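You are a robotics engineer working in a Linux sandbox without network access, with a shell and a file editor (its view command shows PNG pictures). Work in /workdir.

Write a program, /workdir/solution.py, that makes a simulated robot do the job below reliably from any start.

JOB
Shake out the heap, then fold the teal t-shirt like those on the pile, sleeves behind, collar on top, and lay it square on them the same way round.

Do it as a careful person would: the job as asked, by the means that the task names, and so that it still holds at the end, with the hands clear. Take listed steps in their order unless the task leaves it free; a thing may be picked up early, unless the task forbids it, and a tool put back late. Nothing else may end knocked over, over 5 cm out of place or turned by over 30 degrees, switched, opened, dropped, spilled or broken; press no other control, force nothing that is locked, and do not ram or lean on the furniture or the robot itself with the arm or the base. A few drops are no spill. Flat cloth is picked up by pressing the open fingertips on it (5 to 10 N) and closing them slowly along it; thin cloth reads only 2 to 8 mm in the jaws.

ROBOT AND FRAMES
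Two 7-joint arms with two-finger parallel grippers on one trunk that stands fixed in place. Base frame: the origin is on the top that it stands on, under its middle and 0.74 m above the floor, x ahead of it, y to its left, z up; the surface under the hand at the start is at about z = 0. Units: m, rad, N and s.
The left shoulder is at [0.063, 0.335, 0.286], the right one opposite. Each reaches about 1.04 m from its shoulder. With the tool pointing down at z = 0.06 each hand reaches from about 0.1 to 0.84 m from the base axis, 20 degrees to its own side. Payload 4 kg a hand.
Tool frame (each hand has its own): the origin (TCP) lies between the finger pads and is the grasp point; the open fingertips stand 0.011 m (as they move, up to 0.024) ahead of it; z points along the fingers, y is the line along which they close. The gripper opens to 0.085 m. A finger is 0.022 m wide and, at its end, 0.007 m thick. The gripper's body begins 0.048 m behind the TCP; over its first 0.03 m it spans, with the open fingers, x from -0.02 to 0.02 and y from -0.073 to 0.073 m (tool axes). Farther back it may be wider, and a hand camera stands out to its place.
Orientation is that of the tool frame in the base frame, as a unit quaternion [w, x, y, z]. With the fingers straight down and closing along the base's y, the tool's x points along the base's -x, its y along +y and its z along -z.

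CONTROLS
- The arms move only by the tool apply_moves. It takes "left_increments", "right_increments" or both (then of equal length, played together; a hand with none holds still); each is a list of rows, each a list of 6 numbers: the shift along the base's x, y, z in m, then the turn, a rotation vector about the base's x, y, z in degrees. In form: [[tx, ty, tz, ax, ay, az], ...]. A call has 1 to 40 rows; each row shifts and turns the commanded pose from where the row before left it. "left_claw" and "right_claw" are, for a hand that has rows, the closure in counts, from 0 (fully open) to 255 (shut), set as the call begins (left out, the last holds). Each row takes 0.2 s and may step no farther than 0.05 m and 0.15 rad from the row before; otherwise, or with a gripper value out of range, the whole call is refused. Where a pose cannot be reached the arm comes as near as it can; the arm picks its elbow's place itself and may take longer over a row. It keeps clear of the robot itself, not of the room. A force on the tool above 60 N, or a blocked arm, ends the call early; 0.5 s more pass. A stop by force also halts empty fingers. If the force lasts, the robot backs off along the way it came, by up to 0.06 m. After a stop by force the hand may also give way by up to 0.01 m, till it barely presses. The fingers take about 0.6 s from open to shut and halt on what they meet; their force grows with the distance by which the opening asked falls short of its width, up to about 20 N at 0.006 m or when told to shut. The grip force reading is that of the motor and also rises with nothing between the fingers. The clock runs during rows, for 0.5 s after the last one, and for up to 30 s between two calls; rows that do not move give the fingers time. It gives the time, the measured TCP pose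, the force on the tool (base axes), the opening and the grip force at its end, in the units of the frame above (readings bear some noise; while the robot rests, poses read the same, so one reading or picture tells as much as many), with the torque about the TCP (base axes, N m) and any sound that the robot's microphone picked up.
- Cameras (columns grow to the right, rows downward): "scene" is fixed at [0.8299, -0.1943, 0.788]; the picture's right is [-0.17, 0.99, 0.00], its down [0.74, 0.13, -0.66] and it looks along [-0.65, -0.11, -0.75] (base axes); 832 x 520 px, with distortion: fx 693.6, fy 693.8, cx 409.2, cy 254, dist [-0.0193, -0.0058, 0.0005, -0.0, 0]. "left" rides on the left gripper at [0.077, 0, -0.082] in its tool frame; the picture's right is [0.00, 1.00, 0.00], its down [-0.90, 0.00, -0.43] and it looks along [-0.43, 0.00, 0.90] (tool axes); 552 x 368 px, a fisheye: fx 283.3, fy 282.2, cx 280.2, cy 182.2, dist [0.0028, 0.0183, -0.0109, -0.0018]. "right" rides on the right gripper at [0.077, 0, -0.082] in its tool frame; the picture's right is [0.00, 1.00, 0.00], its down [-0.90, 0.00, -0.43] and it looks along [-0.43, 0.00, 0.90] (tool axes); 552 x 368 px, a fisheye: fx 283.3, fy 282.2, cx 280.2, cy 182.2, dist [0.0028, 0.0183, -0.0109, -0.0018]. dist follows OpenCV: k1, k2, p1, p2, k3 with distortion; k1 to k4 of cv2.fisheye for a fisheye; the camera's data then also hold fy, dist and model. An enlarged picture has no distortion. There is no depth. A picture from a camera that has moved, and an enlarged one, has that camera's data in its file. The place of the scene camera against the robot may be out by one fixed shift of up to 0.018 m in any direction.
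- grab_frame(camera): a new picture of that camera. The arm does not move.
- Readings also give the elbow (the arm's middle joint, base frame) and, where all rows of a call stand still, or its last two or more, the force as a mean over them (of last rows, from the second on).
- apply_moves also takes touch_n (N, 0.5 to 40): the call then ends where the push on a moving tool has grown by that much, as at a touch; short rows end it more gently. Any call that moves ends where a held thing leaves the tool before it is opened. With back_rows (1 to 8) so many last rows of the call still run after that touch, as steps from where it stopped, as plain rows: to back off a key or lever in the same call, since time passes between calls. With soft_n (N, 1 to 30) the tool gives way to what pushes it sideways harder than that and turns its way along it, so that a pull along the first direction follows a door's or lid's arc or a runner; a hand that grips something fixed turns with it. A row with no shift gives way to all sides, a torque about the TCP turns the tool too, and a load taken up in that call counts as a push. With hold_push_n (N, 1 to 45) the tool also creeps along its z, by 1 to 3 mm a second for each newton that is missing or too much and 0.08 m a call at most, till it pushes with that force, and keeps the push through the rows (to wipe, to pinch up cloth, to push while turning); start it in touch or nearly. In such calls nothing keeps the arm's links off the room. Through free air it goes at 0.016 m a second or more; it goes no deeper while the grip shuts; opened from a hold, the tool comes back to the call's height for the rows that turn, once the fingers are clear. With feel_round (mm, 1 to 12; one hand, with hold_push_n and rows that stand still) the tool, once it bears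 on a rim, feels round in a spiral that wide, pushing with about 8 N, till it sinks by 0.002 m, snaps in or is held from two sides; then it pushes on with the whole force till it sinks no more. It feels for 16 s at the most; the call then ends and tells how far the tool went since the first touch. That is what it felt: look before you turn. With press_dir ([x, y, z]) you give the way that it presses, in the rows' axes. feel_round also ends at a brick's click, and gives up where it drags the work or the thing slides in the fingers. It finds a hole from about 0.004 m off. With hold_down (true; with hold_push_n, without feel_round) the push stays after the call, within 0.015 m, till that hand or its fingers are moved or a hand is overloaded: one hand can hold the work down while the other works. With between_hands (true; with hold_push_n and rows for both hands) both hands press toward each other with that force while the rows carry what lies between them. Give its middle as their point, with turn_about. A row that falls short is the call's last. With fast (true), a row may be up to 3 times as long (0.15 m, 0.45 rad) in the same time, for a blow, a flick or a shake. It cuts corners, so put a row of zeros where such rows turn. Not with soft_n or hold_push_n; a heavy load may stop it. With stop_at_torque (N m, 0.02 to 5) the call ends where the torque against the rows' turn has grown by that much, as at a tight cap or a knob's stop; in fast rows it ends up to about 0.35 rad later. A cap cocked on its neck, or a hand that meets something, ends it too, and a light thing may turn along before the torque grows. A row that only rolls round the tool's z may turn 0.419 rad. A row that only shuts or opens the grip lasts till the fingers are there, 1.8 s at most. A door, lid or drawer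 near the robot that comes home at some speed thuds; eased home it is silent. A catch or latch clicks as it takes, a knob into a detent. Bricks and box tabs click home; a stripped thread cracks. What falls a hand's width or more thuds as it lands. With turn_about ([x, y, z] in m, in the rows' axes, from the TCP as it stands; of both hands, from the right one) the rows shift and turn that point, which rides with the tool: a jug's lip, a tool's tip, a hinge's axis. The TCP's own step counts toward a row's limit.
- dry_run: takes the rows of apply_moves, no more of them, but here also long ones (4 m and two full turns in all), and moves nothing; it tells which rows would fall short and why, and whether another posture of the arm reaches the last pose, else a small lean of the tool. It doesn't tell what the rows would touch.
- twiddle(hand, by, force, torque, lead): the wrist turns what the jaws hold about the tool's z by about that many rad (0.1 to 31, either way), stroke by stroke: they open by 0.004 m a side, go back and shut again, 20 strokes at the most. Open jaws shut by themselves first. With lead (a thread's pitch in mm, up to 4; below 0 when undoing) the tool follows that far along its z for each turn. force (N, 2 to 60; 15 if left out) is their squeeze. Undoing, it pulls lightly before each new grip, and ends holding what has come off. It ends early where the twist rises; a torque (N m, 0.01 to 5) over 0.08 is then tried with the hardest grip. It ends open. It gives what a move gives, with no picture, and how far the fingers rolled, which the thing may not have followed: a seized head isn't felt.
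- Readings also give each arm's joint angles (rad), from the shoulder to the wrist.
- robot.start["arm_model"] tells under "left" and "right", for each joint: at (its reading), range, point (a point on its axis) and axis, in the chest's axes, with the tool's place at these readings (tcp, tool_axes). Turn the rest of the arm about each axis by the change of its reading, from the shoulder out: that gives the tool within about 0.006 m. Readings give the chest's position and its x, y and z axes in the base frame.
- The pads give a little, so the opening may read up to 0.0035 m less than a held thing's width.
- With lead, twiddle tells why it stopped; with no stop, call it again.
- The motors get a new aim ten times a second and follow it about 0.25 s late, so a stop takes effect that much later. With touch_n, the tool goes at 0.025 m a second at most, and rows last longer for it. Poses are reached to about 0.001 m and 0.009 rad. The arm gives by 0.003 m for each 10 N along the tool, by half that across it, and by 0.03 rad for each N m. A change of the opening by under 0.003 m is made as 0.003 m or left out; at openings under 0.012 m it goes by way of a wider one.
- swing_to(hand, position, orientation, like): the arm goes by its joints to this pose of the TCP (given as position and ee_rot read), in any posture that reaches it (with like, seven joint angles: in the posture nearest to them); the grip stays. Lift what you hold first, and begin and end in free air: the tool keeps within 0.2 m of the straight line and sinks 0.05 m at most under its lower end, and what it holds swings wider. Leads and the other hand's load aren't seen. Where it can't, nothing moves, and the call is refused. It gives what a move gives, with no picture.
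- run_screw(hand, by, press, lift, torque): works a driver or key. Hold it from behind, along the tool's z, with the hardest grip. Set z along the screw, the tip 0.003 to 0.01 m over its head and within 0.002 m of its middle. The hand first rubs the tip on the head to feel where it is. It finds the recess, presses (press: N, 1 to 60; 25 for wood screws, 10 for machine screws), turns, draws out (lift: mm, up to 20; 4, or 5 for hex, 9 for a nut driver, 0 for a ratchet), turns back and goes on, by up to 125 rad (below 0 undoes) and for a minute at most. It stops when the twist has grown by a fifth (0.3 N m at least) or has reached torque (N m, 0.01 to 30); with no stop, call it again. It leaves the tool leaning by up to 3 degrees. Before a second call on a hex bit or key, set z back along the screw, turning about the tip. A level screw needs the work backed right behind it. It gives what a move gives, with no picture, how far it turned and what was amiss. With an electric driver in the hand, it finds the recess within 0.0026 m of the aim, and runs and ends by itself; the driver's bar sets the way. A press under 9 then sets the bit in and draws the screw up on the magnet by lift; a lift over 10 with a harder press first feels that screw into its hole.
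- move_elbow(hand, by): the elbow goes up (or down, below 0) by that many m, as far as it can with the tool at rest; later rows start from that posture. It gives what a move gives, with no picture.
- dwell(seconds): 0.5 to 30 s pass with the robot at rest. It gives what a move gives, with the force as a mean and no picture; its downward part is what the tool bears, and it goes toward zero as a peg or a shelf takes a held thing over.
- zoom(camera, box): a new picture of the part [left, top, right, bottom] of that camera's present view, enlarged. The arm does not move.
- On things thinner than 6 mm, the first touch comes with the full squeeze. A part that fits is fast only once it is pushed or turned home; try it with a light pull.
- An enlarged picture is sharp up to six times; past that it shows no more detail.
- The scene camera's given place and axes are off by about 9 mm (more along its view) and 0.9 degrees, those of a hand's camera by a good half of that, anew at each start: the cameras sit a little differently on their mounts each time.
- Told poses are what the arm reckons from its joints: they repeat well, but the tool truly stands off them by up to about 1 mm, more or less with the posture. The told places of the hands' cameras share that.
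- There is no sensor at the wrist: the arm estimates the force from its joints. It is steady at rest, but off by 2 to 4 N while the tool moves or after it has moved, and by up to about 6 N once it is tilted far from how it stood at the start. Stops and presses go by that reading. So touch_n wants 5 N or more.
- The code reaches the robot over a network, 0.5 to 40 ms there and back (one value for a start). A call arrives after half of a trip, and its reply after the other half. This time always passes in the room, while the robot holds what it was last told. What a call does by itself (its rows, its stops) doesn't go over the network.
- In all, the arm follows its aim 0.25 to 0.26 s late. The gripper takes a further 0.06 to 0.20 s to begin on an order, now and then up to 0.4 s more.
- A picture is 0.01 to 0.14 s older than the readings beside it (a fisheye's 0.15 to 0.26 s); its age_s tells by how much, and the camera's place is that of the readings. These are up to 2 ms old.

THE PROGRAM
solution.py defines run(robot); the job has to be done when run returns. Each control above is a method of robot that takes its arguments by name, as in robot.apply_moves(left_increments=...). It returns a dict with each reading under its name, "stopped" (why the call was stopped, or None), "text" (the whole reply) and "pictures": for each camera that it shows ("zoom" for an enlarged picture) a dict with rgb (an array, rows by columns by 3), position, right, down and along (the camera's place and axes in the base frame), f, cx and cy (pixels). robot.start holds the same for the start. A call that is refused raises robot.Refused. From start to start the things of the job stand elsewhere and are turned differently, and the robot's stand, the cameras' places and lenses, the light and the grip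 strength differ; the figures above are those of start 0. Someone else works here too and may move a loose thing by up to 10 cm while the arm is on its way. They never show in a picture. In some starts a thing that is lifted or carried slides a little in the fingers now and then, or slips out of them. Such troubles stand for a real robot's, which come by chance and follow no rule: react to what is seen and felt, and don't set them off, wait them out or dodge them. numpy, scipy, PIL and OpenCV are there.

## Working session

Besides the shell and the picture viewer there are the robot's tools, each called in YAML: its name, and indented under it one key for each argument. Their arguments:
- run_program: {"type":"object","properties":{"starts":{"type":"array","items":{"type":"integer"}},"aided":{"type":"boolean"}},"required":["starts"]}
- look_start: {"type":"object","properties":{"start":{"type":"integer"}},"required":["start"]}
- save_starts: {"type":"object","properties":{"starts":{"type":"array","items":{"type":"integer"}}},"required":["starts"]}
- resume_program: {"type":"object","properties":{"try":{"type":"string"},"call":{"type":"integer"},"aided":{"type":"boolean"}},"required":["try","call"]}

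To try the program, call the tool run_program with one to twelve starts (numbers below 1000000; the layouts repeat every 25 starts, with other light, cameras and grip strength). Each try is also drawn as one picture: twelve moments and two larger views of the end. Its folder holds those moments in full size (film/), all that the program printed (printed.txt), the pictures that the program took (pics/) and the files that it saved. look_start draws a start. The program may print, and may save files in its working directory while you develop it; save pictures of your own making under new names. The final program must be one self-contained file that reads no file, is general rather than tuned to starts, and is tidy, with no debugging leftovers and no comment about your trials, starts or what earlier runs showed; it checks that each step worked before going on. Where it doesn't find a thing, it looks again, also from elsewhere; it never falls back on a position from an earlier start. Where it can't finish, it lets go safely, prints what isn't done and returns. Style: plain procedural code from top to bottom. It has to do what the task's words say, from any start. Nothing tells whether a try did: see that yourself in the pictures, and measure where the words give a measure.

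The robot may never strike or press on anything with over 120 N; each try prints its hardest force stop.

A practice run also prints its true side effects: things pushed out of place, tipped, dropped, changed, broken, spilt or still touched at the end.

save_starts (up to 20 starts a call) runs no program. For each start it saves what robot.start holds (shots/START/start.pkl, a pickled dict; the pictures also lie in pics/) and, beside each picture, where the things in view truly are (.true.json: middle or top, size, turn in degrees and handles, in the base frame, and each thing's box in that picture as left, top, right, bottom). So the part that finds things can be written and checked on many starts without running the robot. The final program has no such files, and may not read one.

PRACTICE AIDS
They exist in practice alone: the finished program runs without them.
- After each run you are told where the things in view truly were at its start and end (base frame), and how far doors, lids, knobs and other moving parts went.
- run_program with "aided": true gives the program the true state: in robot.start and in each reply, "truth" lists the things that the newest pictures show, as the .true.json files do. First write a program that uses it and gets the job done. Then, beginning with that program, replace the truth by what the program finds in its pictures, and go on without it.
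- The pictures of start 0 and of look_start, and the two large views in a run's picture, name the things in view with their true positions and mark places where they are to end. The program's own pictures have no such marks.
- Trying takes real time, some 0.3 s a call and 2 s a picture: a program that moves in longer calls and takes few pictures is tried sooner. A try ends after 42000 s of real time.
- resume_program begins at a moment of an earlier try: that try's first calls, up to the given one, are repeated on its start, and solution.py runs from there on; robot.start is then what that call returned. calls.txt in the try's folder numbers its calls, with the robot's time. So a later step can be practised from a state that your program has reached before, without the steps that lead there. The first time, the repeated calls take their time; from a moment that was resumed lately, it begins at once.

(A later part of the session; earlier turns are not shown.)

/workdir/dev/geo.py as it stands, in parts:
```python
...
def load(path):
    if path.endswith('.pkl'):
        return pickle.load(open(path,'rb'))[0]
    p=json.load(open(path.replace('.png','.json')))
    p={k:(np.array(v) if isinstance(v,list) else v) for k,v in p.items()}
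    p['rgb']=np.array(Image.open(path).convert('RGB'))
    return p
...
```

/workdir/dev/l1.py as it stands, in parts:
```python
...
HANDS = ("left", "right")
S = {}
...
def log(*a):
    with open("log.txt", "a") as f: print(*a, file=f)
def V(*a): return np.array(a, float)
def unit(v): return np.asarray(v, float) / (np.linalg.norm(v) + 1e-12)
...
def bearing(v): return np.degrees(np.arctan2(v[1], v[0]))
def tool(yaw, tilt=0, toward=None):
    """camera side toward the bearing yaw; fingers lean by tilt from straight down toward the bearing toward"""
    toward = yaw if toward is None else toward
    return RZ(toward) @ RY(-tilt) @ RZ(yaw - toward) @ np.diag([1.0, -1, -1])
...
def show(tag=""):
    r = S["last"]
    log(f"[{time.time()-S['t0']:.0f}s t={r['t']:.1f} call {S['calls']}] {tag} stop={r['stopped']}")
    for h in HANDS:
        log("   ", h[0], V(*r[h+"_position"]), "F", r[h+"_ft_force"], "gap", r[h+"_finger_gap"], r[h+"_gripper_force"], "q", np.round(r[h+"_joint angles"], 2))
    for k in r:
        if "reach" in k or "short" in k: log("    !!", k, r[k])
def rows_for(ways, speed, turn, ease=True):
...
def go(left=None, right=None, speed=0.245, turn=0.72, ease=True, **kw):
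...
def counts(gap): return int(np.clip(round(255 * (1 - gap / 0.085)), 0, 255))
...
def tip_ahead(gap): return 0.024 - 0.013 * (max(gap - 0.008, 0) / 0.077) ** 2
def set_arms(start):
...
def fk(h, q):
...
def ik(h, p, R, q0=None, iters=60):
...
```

View /workdir/pics/m.png

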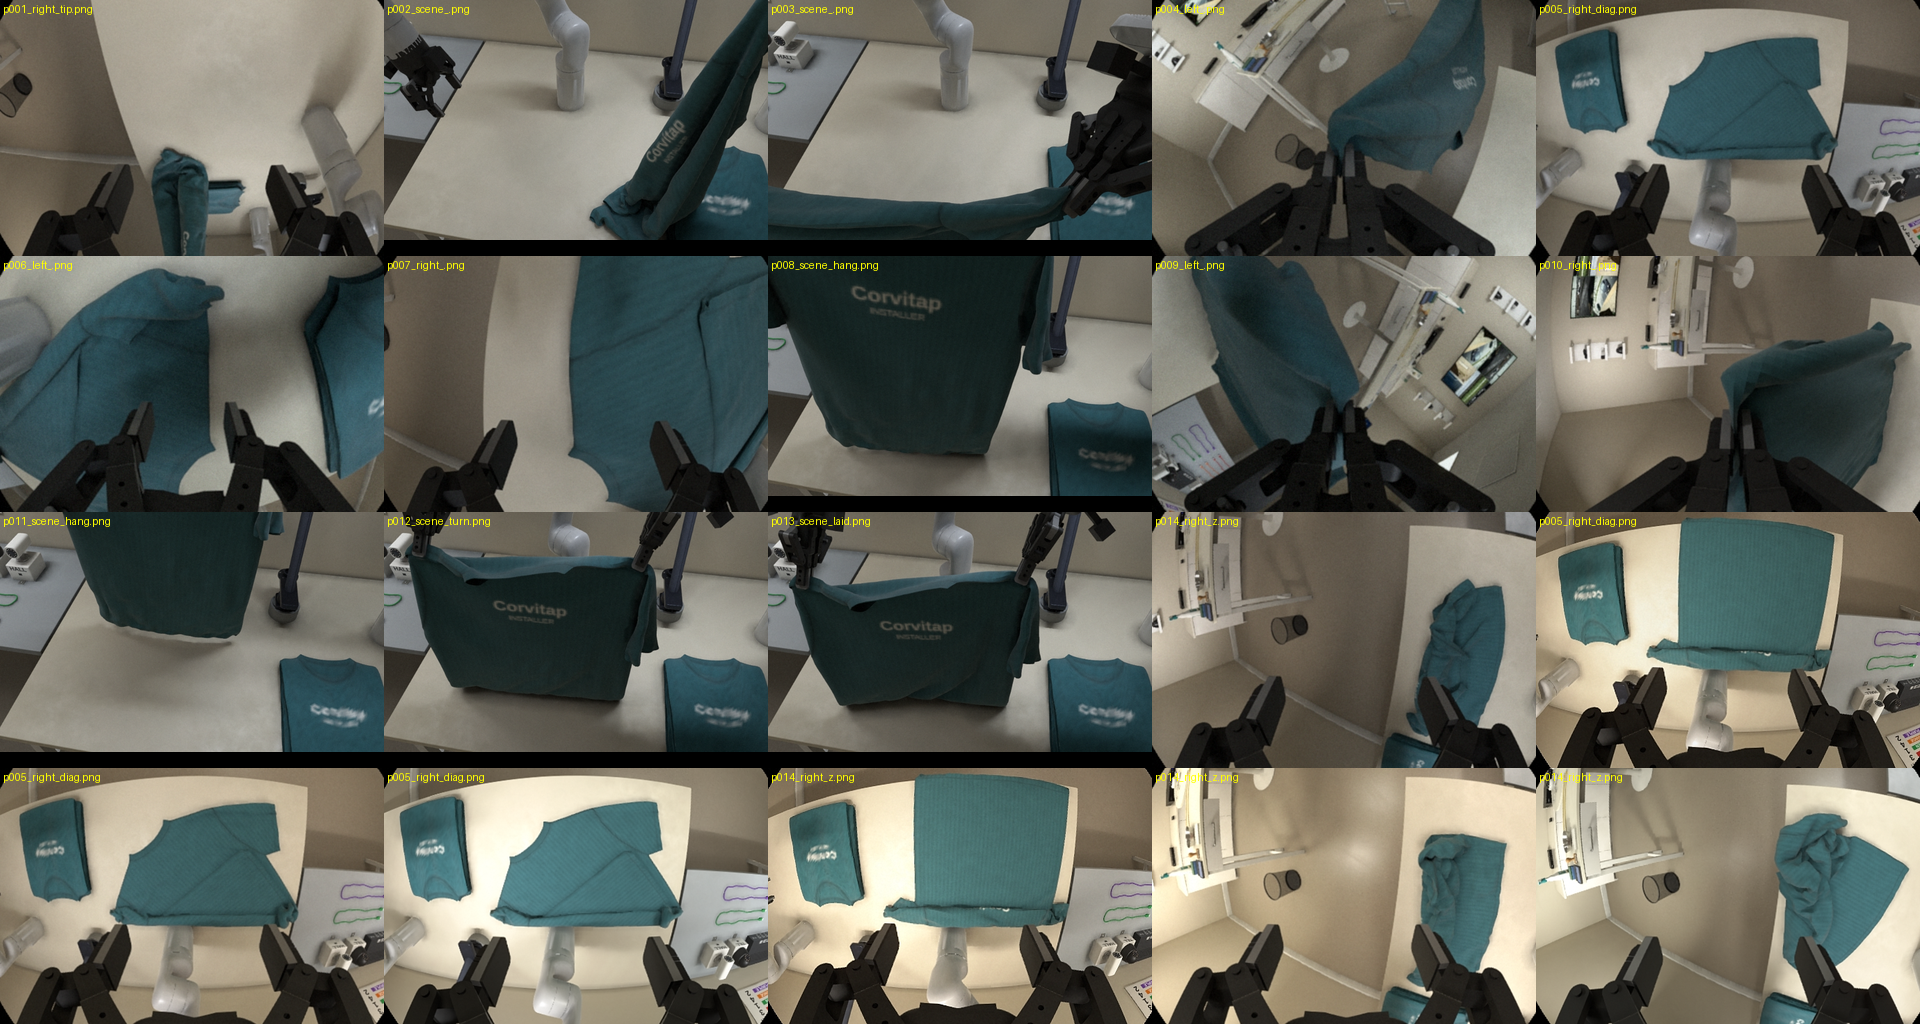

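```bash
cd /workdir; grep -A2 SHORT runs/007_start1/log.txt | cut -c1-140 | head -12; cat > dev/emu.py <<'E'
from l1 import *
def balls(h,q):
    p,R,pts,_=fk(h,q)
    out=[]
    def seg(a,b,r,n): out.extend([np.r_[a+(b-a)*t,r] for t in np.linspace(0,1,n)])
    seg(pts[0]*[1,1,0],pts[1],0.05,6); seg(pts[1],pts[3],0.058,9); seg(pts[3],pts[5],0.052,8); seg(pts[5],p-0.10*R[:,2],0.047,6)
    for l,r in (((0,0,-0.05),.025),((0,0.04,-0.06),.025),((0,-0.04,-0.06),.025),((0,0,0),.018),((0.077,0,-0.09),.025),((0.06,0.025,-0.15),.025),((0.06,-0.025,-0.15),.025)):
        out.append(np.r_[p+R@l,r])
    return np.array(out)
def gapof(a,b): return (np.linalg.norm(a[:,None,:3]-b[None,:,:3],axis=2)-a[:,None,3]-b[None,:,3]).min()
def follow(ways,q=None,verbose=True):
    if q is None: q={h:ik(h,V(*w[0][0]),w[0][1])[0] for h,w in ways.items()}
    S['cmd']={h:(V(*w[0][0]),w[0][1]) for h,w in ways.items()}
    n=len(ways['left']); worst=9; err=0; mx={h:np.zeros(7) for h in HANDS}
    for i in range(n):
        rows,ends=rows_for({h:[w[i]] for h,w in ways.items()},0.25,0.7,False)
        for k in range(len(rows['left'])):
            for h in HANDS:
                p,R=S['cmd'][h]; r=V(*rows[h][k]); p=p+r[:3]; R=cv2.Rodrigues(np.radians(r[3:]))[0]@R; S['cmd'][h]=(p,R)
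                q[h],e=ik(h,p,R,q[h],12); err=max(err,e); mx[h]=np.maximum(mx[h],np.abs(q[h]))
            g=gapof(balls('left',q['left']),balls('right',q['right'])); worst=min(worst,g)
        if verbose: print('  ',i,'gap %.3f err %.3f'%(g,err),np.round(q['left'],1),np.round(q['right'],1))
    return round(worst,3),round(err,3),{h:np.round(v,1) for h,v in mx.items()}
set_arms(pickle.load(open('/workdir/shots/0/start.pkl','rb')))
E
cd dev; python3 - <<'E'
from emu import *
import re
L=open('../runs/007_start1/log.txt').read().split('\n')
for i,l in enumerate(L):
    if 'SHORT' in l:
        q=[V(*L[i+k].split('q [')[1].strip(']').split()) for k in (1,2)]
        print(gapof(balls('left',q[0]),balls('right',q[1])))
for near in HANDS:
  far='left' if near=='right' else 'right'
  for yn in (0,180):
    w={}
    for h,x,yaw in ((near,0.29,yn),(far,0.53,0)):
        w[h]=[([x,-0.2,0.025],tool(yaw)),([x,-0.2,0.5],tool(yaw,10)),([x,0.18,0.55],tool(yaw,10)),([x,-0.05,0.33],tool(yaw)),([x,0.26,0.07],tool(yaw,40,-90))]
    print(near,yn); print(follow(w))
E
```

```text
[841s t=49.3 call 19] SHORT stop=None
    l [ 0.226 -0.217  0.203] F [-2.1, 34.3, -18.0] gap 0.0499 0.1 q [ 1.53  0.69  0.48  1.26 -0.32  1.22  0.4 ]
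    r [ 0.244 -0.349  0.319] F [1.0, -32.7, 18.7] gap 0.084 0.1 q [-0.35 -0.31 -0.15  2.06 -0.05  1.38  0.93]
--
[859s t=50.1 call 22] SHORT stop=stopped in row 1 (left hand): the arm was blocked (hand on the other arm); the commanded pose is now the me
    l [ 0.224 -0.218  0.203] F [-1.5, -0.4, 2.1] gap 0.0449 0.2 q [ 1.53  0.68  0.47  1.28 -0.32  1.18  0.4 ]
    r [ 0.243 -0.348  0.318] F [-0.2, 0.7, 0.1] gap 0.0456 0.5 q [-0.35 -0.3  -0.14  2.06 -0.06  1.38  0.94]
--
[903s t=52.2 call 23] SHORT stop=None
    l [ 0.208 -0.254  0.174] F [1.1, 34.0, -17.1] gap 0.0449 0.2 q [ 1.54  0.75  0.44  1.24 -0.35  1.13  0.35]
    r [ 0.228 -0.361  0.291] F [-1.0, -31.5, 17.4] gap 0.0451 0.1 q [-0.32 -0.3  -0.08  2.15 -0.03  1.31  1.07]
--
0.005110313527485311
0.0043838805157875305
-0.007118411225729732
-0.004353792637061468
-0.017021871169441365
-0.01179652307499928
left 0
   0 gap 0.052 err 0.000 [ 1.2  0.9  0.   1.3 -0.   0.9 -1.1] [ 0.3  0.8  0.   1.7 -0.   0.7 -0.3]
   1 gap -0.025 err 0.073 [ 1.3  0.8  0.1  0.1  0.1  2.  -1.1] [ 0.3  0.4  0.   0.8  0.   1.8 -0.3]
   2 gap 0.050 err 0.171 [ 0.9 -0.1  0.2  1.2  0.1  1.9 -0.7] [ 0.8  1.   0.3  0.1 -0.1  2.  -0.8]
   3 gap 0.011 err 0.171 [ 1.   0.3 -0.   1.4  0.   1.4 -1. ] [ 0.6  0.6  0.2  1.  -0.1  1.6 -0.5]
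   4 gap 0.066 err 0.220 [-0.4  0.7  0.2  2.5 -1.1  0.8  1.6] [ 1.   1.6  0.5  0.1 -0.1  2.  -0.9]
(np.float64(-0.031), np.float64(0.22), {'left': array([1.3, 0.9, 0.2, 2.5, 1.1, 2. , 1.6]), 'right': array([1. , 1.6, 0.5, 1.7, 0.2, 2. , 0.9])})
left 180
   0 gap 0.053 err 0.000 [ 1.1  0.9 -0.2  1.3  0.2  0.9  1.8] [ 0.3  0.8  0.   1.7 -0.   0.7 -0.3]
   1 gap -0.035 err 0.110 [ 1.1  0.9 -0.1  0.1 -0.1  2.   1.9] [ 0.3  0.4  0.   0.8  0.   1.8 -0.3]
   2 gap 0.009 err 0.171 [ 0.3  0.1 -0.2  0.9 -0.1  2.   2.6] [ 0.8  1.   0.3  0.1 -0.1  2.  -0.8]
   3 gap 0.011 err 0.171 [ 0.8  0.3 -0.3  1.4  0.1  1.4  2. ] [ 0.6  0.6  0.2  1.  -0.1  1.6 -0.5]
   4 gap 0.100 err 0.220 [-1.2  1.  -1.1  2.4  0.6  0.4  2.9] [ 1.   1.6  0.5  0.1 -0.1  2.  -0.9]
(np.float64(-0.052), np.float64(0.22), {'left': array([1.2, 1. , 1.1, 2.5, 0.6, 2. , 3. ]), 'right': array([1. , 1.6, 0.5, 1.7, 0.2, 2. , 0.9])})
right 0
   0 gap 0.082 err 0.000 [ 0.8  1.3  0.   0.5 -0.   1.3 -0.8] [ 0.5  0.5  0.   2.4 -0.   0.1 -0.5]
   1 gap 0.059 err 0.155 [ 0.9  1.   0.3  0.1 -0.2  2.  -0.9] [ 0.6 -0.2 -0.   1.4  0.1  1.8 -0.6]
   2 gap -0.038 err 0.155 [ 0.4  0.5  0.2  0.4 -0.1  2.  -0.3] [ 1.2  0.8  0.   0.1  0.2  2.  -1.1]
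   3 gap 0.051 err 0.155 [ 0.7  0.8  0.   0.6 -0.   1.7 -0.7] [ 0.9  0.1  0.   1.6 -0.   1.4 -0.9]
   4 gap 0.058 err 0.155 [-0.4  0.9 -0.2  1.7 -0.7  0.9  0.7] [ 1.3  1.6  0.2  0.1  0.1  2.  -1.2]
(np.float64(-0.053), np.float64(0.155), {'left': array([0.9, 1.3, 0.4, 1.7, 0.7, 2. , 0.9]), 'right': array([1.3, 1.6, 0.2, 2.4, 0.3, 2. , 1.2])})
right 180
   0 gap 0.082 err 0.000 [ 0.8  1.3  0.   0.5 -0.   1.3 -0.8] [ 0.3  0.6 -0.3  2.4  0.9  0.2  1.8]
   1 gap 0.053 err 0.155 [ 0.9  1.   0.3  0.1 -0.2  2.  -0.9] [-0.1  0.1 -0.5  1.2 -0.1  2.   2.7]
   2 gap -0.040 err 0.184 [ 0.4  0.5  0.2  0.4 -0.1  2.  -0.3] [ 1.1  0.8 -0.2  0.1  0.   2.   1.9]
   3 gap 0.051 err 0.184 [ 0.7  0.8  0.   0.6 -0.   1.7 -0.7] [ 0.8  0.1 -0.1  1.6  0.   1.4  2.2]
   4 gap 0.057 err 0.184 [-0.4  0.9 -0.2  1.7 -0.7  0.9  0.7] [1.3 1.6 0.1 0.1 0.2 2.  2. ]
(np.float64(-0.061), np.float64(0.184), {'left': array([0.9, 1.3, 0.4, 1.7, 0.7, 2. , 0.9]), 'right': array([1.3, 1.6, 0.9, 2.4, 0.9, 2. , 2.7])})
```

```bash
cd /workdir; cat > dev/plan1.py <<'E'
from scipy.optimize import minimize
TIP = 0.024
HAND_BALLS = np.array([[0, 0, 0, .02], [0, .04, -.06, .025], [0, -.04, -.06, .025], [0, 0, -.11, .045], [0, 0, -.16, .047], [0, 0, -.21, .047], [0, 0, -.26, .05],
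                       [.077, 0, -.09, .025], [.06, .025, -.15, .025], [.06, -.025, -.15, .025]])
def lean(yaw, t):
    """tool orientation; t = lean of the fingers along the grip line and across it, in rad"""
    c, s = np.cos(np.radians(yaw)), np.sin(np.radians(yaw)); o = np.zeros_like(c)
    x, y = np.stack([c, s, o], -1), np.stack([s, -c, o], -1)
    base = np.stack([x, y, np.stack([o, o, o - 1], -1)], -1)
    v = t[..., :1] * y - t[..., 1:] * x
    return Rot.from_rotvec(v.reshape(-1, 3)).as_matrix().reshape(v.shape + (3,)) @ base
def body(h, tip, R):
    m = S["arm"][h]; P = m["point"]
    a, b, c = np.linalg.norm(P[3] - P[1]), np.linalg.norm(P[5] - P[3]), np.linalg.norm(m["tcp"] - P[5])
    s = V(P[0][0], P[0][1], P[1][2]); z = R[..., 2]; tcp = tip - TIP * z
    w = tcp - c * z; u = w - s; d = np.linalg.norm(u, axis=-1, keepdims=True); u = u / d
    up = V(0, 0, 1) - u * u[..., 2:]; up /= np.linalg.norm(up, axis=-1, keepdims=True)
    cos = np.clip((a * a + d * d - b * b) / (2 * a * d), -1, 0.999)
    e = s + a * (cos * u + np.sqrt(1 - cos ** 2) * up)
    f = (w - e) / np.linalg.norm(w - e, axis=-1, keepdims=True)
    over = lambda v: np.maximum(v, 0) ** 2
    d = d[..., 0]
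    strain = over(d - (a + b - 0.02)) + over(0.265 - d) + over(0.13 - d * np.hypot(u[..., 0], u[..., 1])) * 0.2 + 0.05 * over(np.arccos(np.clip((f * z).sum(-1), -1, 1)) - 1.9)
    t1, t2 = np.linspace(0, 1, 7)[:, None], np.linspace(0.2, 1, 5)[:, None]
    foot = np.broadcast_to(s * [1, 1, 0] + np.outer([0.04, 0.12, 0.2], [0, 0, 1]), w.shape[:-1] + (3, 3))
    pts = np.concatenate([foot, s + t1 * (e - s)[..., None, :], e[..., None, :] + t2 * (w - e)[..., None, :], tcp[..., None, :] + HAND_BALLS[:, :3] @ np.swapaxes(R, -1, -2)], -2)
    return pts, strain
RADII = np.r_[[0.05] * 3, [0.058] * 7, [0.052] * 5, HAND_BALLS[:, 3]]
def trouble(tips, Rs):
    pts = {}; bad = 0
    for h in HANDS:
        pts[h], strain = body(h, tips[h], Rs[h]); p = pts[h]
        bad = bad + strain + (np.maximum(RADII + 0.075 - np.hypot(p[..., 0] + 0.01, p[..., 1]), 0) ** 2).sum(-1)
        bad = bad + (np.maximum(RADII + 0.03 - (p[..., 0] + 0.25), 0) ** 2).sum(-1)
        own = np.linalg.norm(p[..., 15:, None, :] - p[..., None, :7, :], axis=-1) - RADII[15:, None] - RADII[:7]
        bad = bad + (np.maximum(0.02 - own, 0) ** 2).sum((-1, -2))
    g = np.linalg.norm(pts["left"][..., :, None, :] - pts["right"][..., None, :, :], axis=-1) - RADII[:, None] - RADII
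    return bad + (np.maximum(0.035 - g, 0) ** 2).sum((-1, -2))
def W(p, yaw, along=0, across=0, stiff=(1, 1)):
    return np.r_[p, yaw, np.radians(along), np.radians(across), stiff]
def state(h):
    p, R = S["cmd"][h]; z = R[:, 2]
    n = np.cross([0, 0, -1], z); v = unit(n) * np.arctan2(np.linalg.norm(n), -z[2])
    B = cv2.Rodrigues(-v)[0] @ R
    return np.r_[p + TIP * z, bearing(B[:, 0]), v @ B[:, 1], -v @ B[:, 0], 1, 1]
def plan(left=None, right=None):
    given = {h: np.atleast_2d(w) for h, w in (("left", left), ("right", right)) if w is not None}
    n = max(len(w) for w in given.values()); ways = {}
    for h in HANDS:
        now = state(h); w = given.get(h, now[None])
        w = np.vstack([now, w, np.repeat(w[-1:], n - len(w), 0)]); w[0, 4:] = w[1, 4:]
        w[1:, 3] -= 360 * np.round((w[1, 3] - w[0, 3]) / 360); ways[h] = w
    s = [0]
    for i in range(n):
        k = int(np.ceil(max(np.linalg.norm(w[i + 1, :3] - w[i, :3]) for w in ways.values()) / 0.12 + 1e-6))
        s += list(i + np.arange(1, k + 1) / k)
    for h in HANDS:
        ways[h][:, 6:] = 1 / ways[h][:, 6:]; ways[h][0, 6:] = np.maximum(ways[h][0, 6:], 0.2)
        ways[h] = np.stack([np.interp(s, np.arange(n + 1), c) for c in ways[h].T], 1)[1:]
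    Wt = np.stack([ways[h] for h in HANDS], 1); t0 = np.stack([state(h)[4:6] for h in HANDS])
    free = np.array([h in given for h in HANDS], float)[:, None]
    probes = np.vstack([np.zeros(4), 1e-4 * np.eye(4)]).reshape(5, 1, 2, 2)
    def bad(t): return trouble({h: Wt[:, i, :3] for i, h in enumerate(HANDS)}, {h: lean(Wt[:, i, 3], t[..., i, :]) for i, h in enumerate(HANDS)})
    def cost(x):
        t = x.reshape(-1, 2, 2); b = 2000 * bad(t + probes)
        dt = np.diff(np.concatenate([t0[None], t]), axis=0); e = t - Wt[..., 4:6]
        g = ((b[1:] - b[0]).T / 1e-4).reshape(-1, 2, 2) + 2 * e / Wt[..., 6:] + 4 * dt; g[:-1] -= 4 * dt[1:]
        return b[0].sum() + (e * e / Wt[..., 6:]).sum() + 2 * (dt * dt).sum(), (g * free).ravel()
    t = minimize(cost, (np.where(free, 0.5 * (Wt[..., 4:6] + t0), t0)).ravel(), jac=True, method="L-BFGS-B", options=dict(maxiter=80, ftol=1e-5)).x.reshape(-1, 2, 2)
    out = {}
    for i, h in enumerate(HANDS):
        if h in given: out[h] = [(p - TIP * R[:, 2], R) for p, R in zip(Wt[:, i, :3], lean(Wt[:, i, 3], t[:, i]))]
    S["tilts"] = np.degrees(t).reshape(-1, 4); S["bad"] = np.sqrt(bad(t))
    return out
def fly(left=None, right=None, **kw):
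    t = time.time(); p = plan(left, right); log("  plan", round(time.time() - t, 2), S["bad"].max().round(3), np.abs(S["tilts"]).max(0).round())
    return go(**p, **kw)
def pinch2(spots, gap=0.04, z0=0.0, press=0.001, steps=1):
    """spots: hand -> (xy, yaw)"""
    p = plan(**{h: [W([*xy, z0 + 0.07], yaw, stiff=(3, 30)), W([*xy, z0 + 0.012], yaw, stiff=(3, 1000))] for h, (xy, yaw) in spots.items()})
    log("  pinch tilts", S["tilts"][-1], S["bad"].max())
    go(**p, **{h + "_claw": counts(gap) for h in spots})
    def at(xy, R, up, g): return V(xy[0], xy[1], z0 + up + 0.011 * abs(R[2, 0])) - tip_ahead(g) * R[:, 2], R
    go(**{h: at(xy, S["cmd"][h][1], -press, gap) for h, (xy, _) in spots.items()}, speed=0.04); show("pressed")
    for g in np.linspace(gap, 0, steps + 1)[1:]:
        go(**{h: at(xy, S["cmd"][h][1], -press, g) for h, (xy, _) in spots.items()}, **{h + "_claw": counts(g) for h in spots}); show("closing")
E
cat dev/l1.py dev/plan1.py > dev/l2.py; sed -i 's/from l1/from l2/' dev/emu.py; cd dev; python3 - <<'E'
from emu import *
for near in HANDS:
  far='left' if near=='right' else 'right'
  for yn in (0,180):
    w={}
    for h,x,yaw in ((near,0.29,yn),(far,0.53,0)):
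        w[h]=[W(p,yaw,stiff=(4,1)) for p in ([x,-0.2,0.0],[x,-0.2,0.45],[x,0.15,0.51],[x,-0.05,0.305],[x,0.26,0.045])]
    S['cmd']={h:(w[h][0][:3]+[0,0,TIP],tool(w[h][0][3])) for h in HANDS}
    t=time.time(); p=plan(**w); print(near,yn,time.time()-t); print(np.c_[S['tilts'].round(),S['bad']].T)
    print(follow(p,verbose=False))
E
```

```text
left 0 0.17241454124450684
[[  0.      0.      1.      1.      1.      1.      1.      3.      1.      0.      0.      0.     -0.     -0.     -1.   ]
 [  1.      3.      6.      9.     10.      6.      5.      7.      3.      2.      1.      1.      0.     -0.     -1.   ]
 [ -0.     -0.     -0.      0.      1.      3.      6.     11.      5.      1.      0.      0.      0.      1.      2.   ]
 [ -1.     -2.     -4.     -7.     -9.    -13.    -21.    -31.    -19.     -9.     -5.     -3.     -3.     -4.     -8.   ]
 [  0.      0.      0.      0.      0.001   0.      0.001   0.003   0.001   0.      0.      0.      0.      0.      0.001]]
(np.float64(0.032), np.float64(0.0), {'left': array([1.2, 0.9, 0.1, 2.5, 0.1, 1.9, 1.1]), 'right': array([0.9, 1.2, 0.1, 1.7, 0.2, 1.9, 0.9])})
left 180 0.1700758934020996
[[ -0.     -0.     -1.     -1.     -1.     -0.     -1.     -3.     -1.     -0.     -0.      0.      0.      0.      1.   ]
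 [ -1.     -3.     -6.     -9.    -11.     -6.     -5.     -7.     -3.     -2.     -1.     -1.     -0.      0.      1.   ]
 [ -0.     -0.     -0.      0.      1.      3.      6.     11.      5.      1.      0.      0.      0.      1.      2.   ]
 [ -1.     -2.     -4.     -7.     -9.    -13.    -21.    -31.    -19.     -9.     -5.     -3.     -3.     -4.     -8.   ]
 [  0.      0.      0.      0.      0.001   0.      0.001   0.003   0.001   0.      0.      0.      0.      0.      0.001]]
(np.float64(0.033), np.float64(0.0), {'left': array([1.1, 0.9, 0.2, 2.5, 0.2, 1.9, 2.6]), 'right': array([0.9, 1.2, 0.1, 1.7, 0.2, 1.9, 0.9])})
right 0 0.1987166404724121
[[  0.      0.      1.      5.     10.      7.      5.      8.      2.      1.      0.      0.      0.      0.      0.   ]
 [  2.      4.      9.     18.     29.     22.     16.     13.      6.      3.      2.      1.      1.      1.      1.   ]
 [ -0.     -0.      0.      0.      0.      0.      1.      3.      1.      0.      0.      0.     -0.     -0.     -1.   ]
 [ -0.     -0.     -0.     -1.     -2.     -4.     -7.    -14.     -7.     -4.     -2.     -1.     -1.     -1.     -2.   ]
 [  0.      0.      0.      0.001   0.002   0.001   0.      0.001   0.      0.      0.      0.      0.      0.      0.   ]]
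(np.float64(0.037), np.float64(0.0), {'left': array([0.8, 1.2, 0.1, 1.7, 0.2, 1.9, 0.8]), 'right': array([1.2, 1. , 0.2, 2.5, 0. , 1.9, 1.2])})
right 180 0.12349486351013184
[[ 0.     0.     1.     4.    10.     6.     5.     8.     2.     1.     0.     0.     0.     0.     1.   ]
 [ 2.     4.     9.    19.    29.    22.    16.    13.     7.     3.     2.     1.     1.     1.     1.   ]
 [-0.    -0.    -0.     0.    -0.    -0.    -1.    -3.    -1.    -0.    -0.     0.     0.     0.     1.   ]
 [ 0.     0.     0.     1.     2.     3.     7.    14.     7.     4.     2.     1.     1.     1.     2.   ]
 [ 0.     0.     0.     0.001  0.002  0.001  0.     0.001  0.     0.     0.     0.     0.     0.     0.   ]]
(np.float64(0.037), np.float64(0.0), {'left': array([0.8, 1.2, 0.1, 1.7, 0.2, 1.9, 0.8]), 'right': array([1.1, 1. , 0.9, 2.4, 0.9, 1.9, 2.7])})
```

```bash
cd /workdir; ls; ls dev runs; cat dev/l1.py
```

```text
dev
pics
runs
shots
solution.py
start0
dev:
e1.py
e2.py
e3.py
e4.py
emu.py
geo.py
kin0.py
l0.py
l1.py
l2.py
lib0.py
mont.py
plan1.py

runs:
002_start1
004_start0
005_start0
005_start1
005_start4
006_start0
006_start1
006_start10
006_start4
006_start5
006_start7
006_start8
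006_start9
007_start0
007_start1
007_start4
007_start5
import time, pickle, os
import numpy as np
import cv2
from scipy.spatial.transform import Rotation as Rot

HANDS = ("left", "right")
S = {}
np.set_printoptions(precision=3, suppress=True, linewidth=200)

def log(*a):
    with open("log.txt", "a") as f: print(*a, file=f)
def V(*a): return np.array(a, float)
def unit(v): return np.asarray(v, float) / (np.linalg.norm(v) + 1e-12)
def rot(axis, deg): return cv2.Rodrigues(np.radians(deg) * unit(axis))[0]
def RZ(d): return rot([0,0,1], d)
def RY(d): return rot([0,1,0], d)
def RX(d): return rot([1,0,0], d)
def rotvec(R): return Rot.from_matrix(R).as_rotvec()
def bearing(v): return np.degrees(np.arctan2(v[1], v[0]))
def tool(yaw, tilt=0, toward=None):
    """camera side toward the bearing yaw; fingers lean by tilt from straight down toward the bearing toward"""
    toward = yaw if toward is None else toward
    return RZ(toward) @ RY(-tilt) @ RZ(yaw - toward) @ np.diag([1.0, -1, -1])
def measured(h):
    r = S["last"]; q = r[h + "_ee_rot"]
    return np.array(r[h + "_position"]), Rot.from_quat([q[1], q[2], q[3], q[0]]).as_matrix()
def begin(robot):
    S.update(robot=robot, last=robot.start, n=0, t0=time.time(), calls=0)
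    S["cmd"] = {h: measured(h) for h in HANDS}
    set_arms(robot.start if "arm_model" in robot.start else pickle.load(open("/workdir/shots/0/start.pkl", "rb")))
def show(tag=""):
    r = S["last"]
    log(f"[{time.time()-S['t0']:.0f}s t={r['t']:.1f} call {S['calls']}] {tag} stop={r['stopped']}")
    for h in HANDS:
        log("   ", h[0], V(*r[h+"_position"]), "F", r[h+"_ft_force"], "gap", r[h+"_finger_gap"], r[h+"_gripper_force"], "q", np.round(r[h+"_joint angles"], 2))
    for k in r:
        if "reach" in k or "short" in k: log("    !!", k, r[k])
def rows_for(ways, speed, turn, ease=True):
    n = max(len(w) for w in ways.values())
    pts = {}
    for h, w in ways.items():
        pts[h] = [S["cmd"][h]]
        for p, R in list(w) + [(None, None)] * (n - len(w)):
            pts[h].append((pts[h][-1][0] if p is None else np.array(p, float), pts[h][-1][1] if R is None else R))
    cost = [max(max(np.linalg.norm(w[i+1][0] - w[i][0]) / (0.2 * speed), np.linalg.norm(rotvec(w[i+1][1] @ w[i][1].T)) / (0.2 * turn)) for w in pts.values()) + 1e-6 for i in range(n)]
    at = np.r_[0, np.cumsum(cost)]
    k = max(1, int(np.ceil(at[-1] + (1 if ease and at[-1] > 3 else 0) - 1e-3)))
    wgt = np.ones(k)
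    if ease and at[-1] > 3: wgt[0] = wgt[-1] = 0.5
    s = np.interp(np.cumsum(wgt) / wgt.sum() * at[-1], at, np.arange(n + 1))
    rows = {}
    for h, w in pts.items():
        rows[h] = []; p0, R0 = w[0]
        for x in s:
            i = min(int(x), n - 1); f = x - i
            p = w[i][0] + f * (w[i+1][0] - w[i][0]); R = cv2.Rodrigues(f * rotvec(w[i+1][1] @ w[i][1].T))[0] @ w[i][1]
            rows[h].append([float(v) for v in np.r_[p - p0, np.degrees(rotvec(R @ R0.T))]]); p0, R0 = p, R
    return rows, {h: w[-1] for h, w in pts.items()}
def go(left=None, right=None, speed=0.245, turn=0.72, ease=True, **kw):
    ways = {h: ([g] if isinstance(g, tuple) else g) for h, g in (("left", left), ("right", right)) if g is not None}
    rows, ends = rows_for(ways, speed, turn, ease)
    if speed > 0.25 or turn > 0.75: kw["fast"] = True
    n = len(next(iter(rows.values())))
    for i in range(0, n, 40):
        r = S["last"] = S["robot"].apply_moves(**{h + "_increments": x[i:i+40] for h, x in rows.items()}, **kw); S["calls"] += 1
        if r["stopped"] or any("reach" in k for k in r):
            S["cmd"].update({h: measured(h) for h in HANDS}); show("SHORT"); return False
    S["cmd"].update({h: measured(h) for h in ends} if "hold_push_n" in kw else ends)
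    return True
def counts(gap): return int(np.clip(round(255 * (1 - gap / 0.085)), 0, 255))
def claws(left=None, right=None, rows=1, **kw):
    a = {}
    for h, g in (("left", left), ("right", right)):
        if g is not None: a[h + "_increments"] = [[0] * 6] * rows; a[h + "_claw"] = counts(g)
    S["last"] = S["robot"].apply_moves(**a, **kw); S["calls"] += 1
def swing(h, p, R, like=None):
    if like is None:
        like, e = ik(h, np.array(p, float), R)
        if e > 0.003: log("ik err", h, p, e, like)
    q = Rot.from_matrix(R).as_quat()
    S["last"] = S["robot"].swing_to(hand=h, position=list(map(float, p)), orientation=[float(q[3]), *map(float, q[:3])], like=list(map(float, like))); S["calls"] += 1
    S["cmd"][h] = (np.array(p, float), R) if not S["last"]["stopped"] else measured(h)
def grab(cam, tag=""):
    r = S["robot"].grab_frame(camera=cam); S["calls"] += 1
    p = r["pictures"][cam]
    S["n"] += 1
    pickle.dump((p, r.get("truth")), open(f"p{S['n']:03d}_{cam}_{tag}.pkl", "wb"))
    cv2.imwrite(f"p{S['n']:03d}_{cam}_{tag}.png", p["rgb"][..., ::-1])
    for t in r.get("truth") or []:
        if t["name"] == "teal t-shirt":
            S["T"] = t; log("    T", tag, t["own_corners"], t["neck"], t["lies_open"], t["top_z"])
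        elif "folded" in t["name"] and t["centre"][2] > 0.02: S["TP"] = t
    return p
def teal(rgb):
    c = cv2.GaussianBlur(rgb.astype(np.float32), (0, 0), 0.7)
    return (np.minimum(c[..., 1], c[..., 2]) - c[..., 0]) / (c.sum(-1) + 30)
def tip_ahead(gap): return 0.024 - 0.013 * (max(gap - 0.008, 0) / 0.077) ** 2
def set_arms(start):
    S["arm"] = {}
    c = np.array(start["chest position"]); A = np.array(start["chest axes"])
    for h in HANDS:
        m = start["arm_model"][h]
        ax = np.array(m["axis"]) @ A
        S["arm"][h] = dict(at=np.array(m["at"]), range=np.array(m["range"]), point=np.array(m["point"]) @ A + c,
                           axis=ax / np.linalg.norm(ax, axis=1)[:, None], tcp=np.array(m["tcp"]) @ A + c,
                           R=(np.array(m["tool_axes"]) @ A).T)

def fk(h, q):
    m = S["arm"][h]
    R = np.eye(3); t = np.zeros(3); pts = np.zeros((7, 3)); axs = np.zeros((7, 3))
    for i in range(7):
        pts[i] = R @ m["point"][i] + t; axs[i] = R @ m["axis"][i]
        Q = cv2.Rodrigues(axs[i] * (q[i] - m["at"][i]))[0]
        R = Q @ R; t = Q @ (t - pts[i]) + pts[i]
    return R @ m["tcp"] + t, R @ m["R"], pts, axs

def ik(h, p, R, q0=None, iters=60):
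    m = S["arm"][h]; lo, hi = m["range"].T
    mid = (lo + hi) / 2; half = (hi - lo) / 2
    if q0 is None:
        w = np.array(p) - 0.31 * R[:, 2] - m["point"][0]
        q0 = np.array([np.arctan2(w[1], w[0]) * m["axis"][0][2], 0.4, 0, 1.4, 0, 0.8, 0])
    q = np.array(q0, float)
    for it in range(iters):
        p1, R1, pts, axs = fk(h, q)
        e = np.r_[p - p1, 0.3 * cv2.Rodrigues(R @ R1.T)[0].ravel()]
        J = np.vstack([np.cross(axs, p1 - pts).T, 0.3 * axs.T])
        Ji = J.T @ np.linalg.inv(J @ J.T + 1e-3 * np.eye(6))
        g = -0.3 * ((q - mid) / half) ** 5; g[2] -= 0.1 * q[2]
        dq = Ji @ e + (g - Ji @ (J @ g)) * (it < iters - 10)
        q = np.clip(q + dq * min(1, 0.4 / (np.abs(dq).max() + 1e-9)), lo + 0.02, hi - 0.02)
    return q, np.linalg.norm(e)

def project(p, P):
    d=np.asarray(P,float)-p['position']
    x,y,z=d@p['right'],d@p['down'],d@p['along']
    k=p.get('dist'); fy=p.get('fy',p['f'])
    if p.get('model')=='fisheye':
        r=np.hypot(x,y)+1e-12; t=np.arctan2(r,z)
        td=t*(1+k[0]*t**2+k[1]*t**4+k[2]*t**6+k[3]*t**8)
        u,v=td*x/r,td*y/r; ok=t<1.15
    else:
        ok=z>0.01; z=np.where(ok,z,1); u,v=x/z,y/z
        r2=u*u+v*v; ok&=r2<2
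        if k is not None:
            s=1+k[0]*r2+k[1]*r2**2+k[4]*r2**3
            u,v=u*s+2*k[2]*u*v+k[3]*(r2+2*u*u),v*s+k[2]*(r2+2*v*v)+2*k[3]*u*v
    return np.stack([p['cx']+p['f']*u,p['cy']+fy*v],-1),ok
def ortho(p,x0,x1,y0,y1,z=0,res=0.002):
    X,Y=np.meshgrid(np.arange(x0,x1,res),np.arange(y0,y1,res),indexing='ij')
    uv,ok=project(p,np.stack([X,Y,np.full_like(X,z)],-1))
    uv[~ok]=-10
    im=cv2.remap(p['rgb'],uv[...,0].astype('f4'),uv[...,1].astype('f4'),cv2.INTER_LINEAR)
    return im
def outline(p, box, z=0.003, res=0.002):
    im = ortho(p, *box, z=z, res=res)
    m = cv2.morphologyEx((teal(im) > 0.05).astype(np.uint8), cv2.MORPH_OPEN, np.ones((3, 3)))
    c = max(cv2.findContours(m, cv2.RETR_EXTERNAL, cv2.CHAIN_APPROX_NONE)[0], key=cv2.contourArea)[:, 0, ::-1] * res + [box[0], box[2]]
    if np.sum(c[:, 0] * np.roll(c[:, 1], -1) - c[:, 1] * np.roll(c[:, 0], -1)) < 0: c = c[::-1]
    from scipy.ndimage import gaussian_filter1d
    c = gaussian_filter1d(c, 1.5, axis=0, mode="wrap")
    s = np.r_[0, np.cumsum(np.linalg.norm(np.diff(c, axis=0), axis=1))]
    t = np.arange(0, s[-1], 0.002)
    return np.stack([np.interp(t, s, c[:, 0]), np.interp(t, s, c[:, 1])], 1)
def pinch(spots, gap=0.04, z0=0.0, press=0.001, steps=1):
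    """spots: hand -> (xy of the fingertips' middle, R)"""
    def at(xy, R, up, g): return V(xy[0], xy[1], z0 + up + 0.011 * abs(R[2, 0])) - tip_ahead(g) * R[:, 2]
    go(**{h: [(at(xy, R, 0.05, gap), R), (at(xy, R, 0.012, gap), R)] for h, (xy, R) in spots.items()}, **{h + "_claw": counts(gap) for h in spots})
    go(**{h: (at(xy, R, -press, gap), R) for h, (xy, R) in spots.items()}, speed=0.04); show("pressed")
    for g in np.linspace(gap, 0, steps + 1)[1:]:
        go(**{h: (at(xy, R, -press, g), R) for h, (xy, R) in spots.items()}, **{h + "_claw": counts(g) for h in spots}); show("closing")
```

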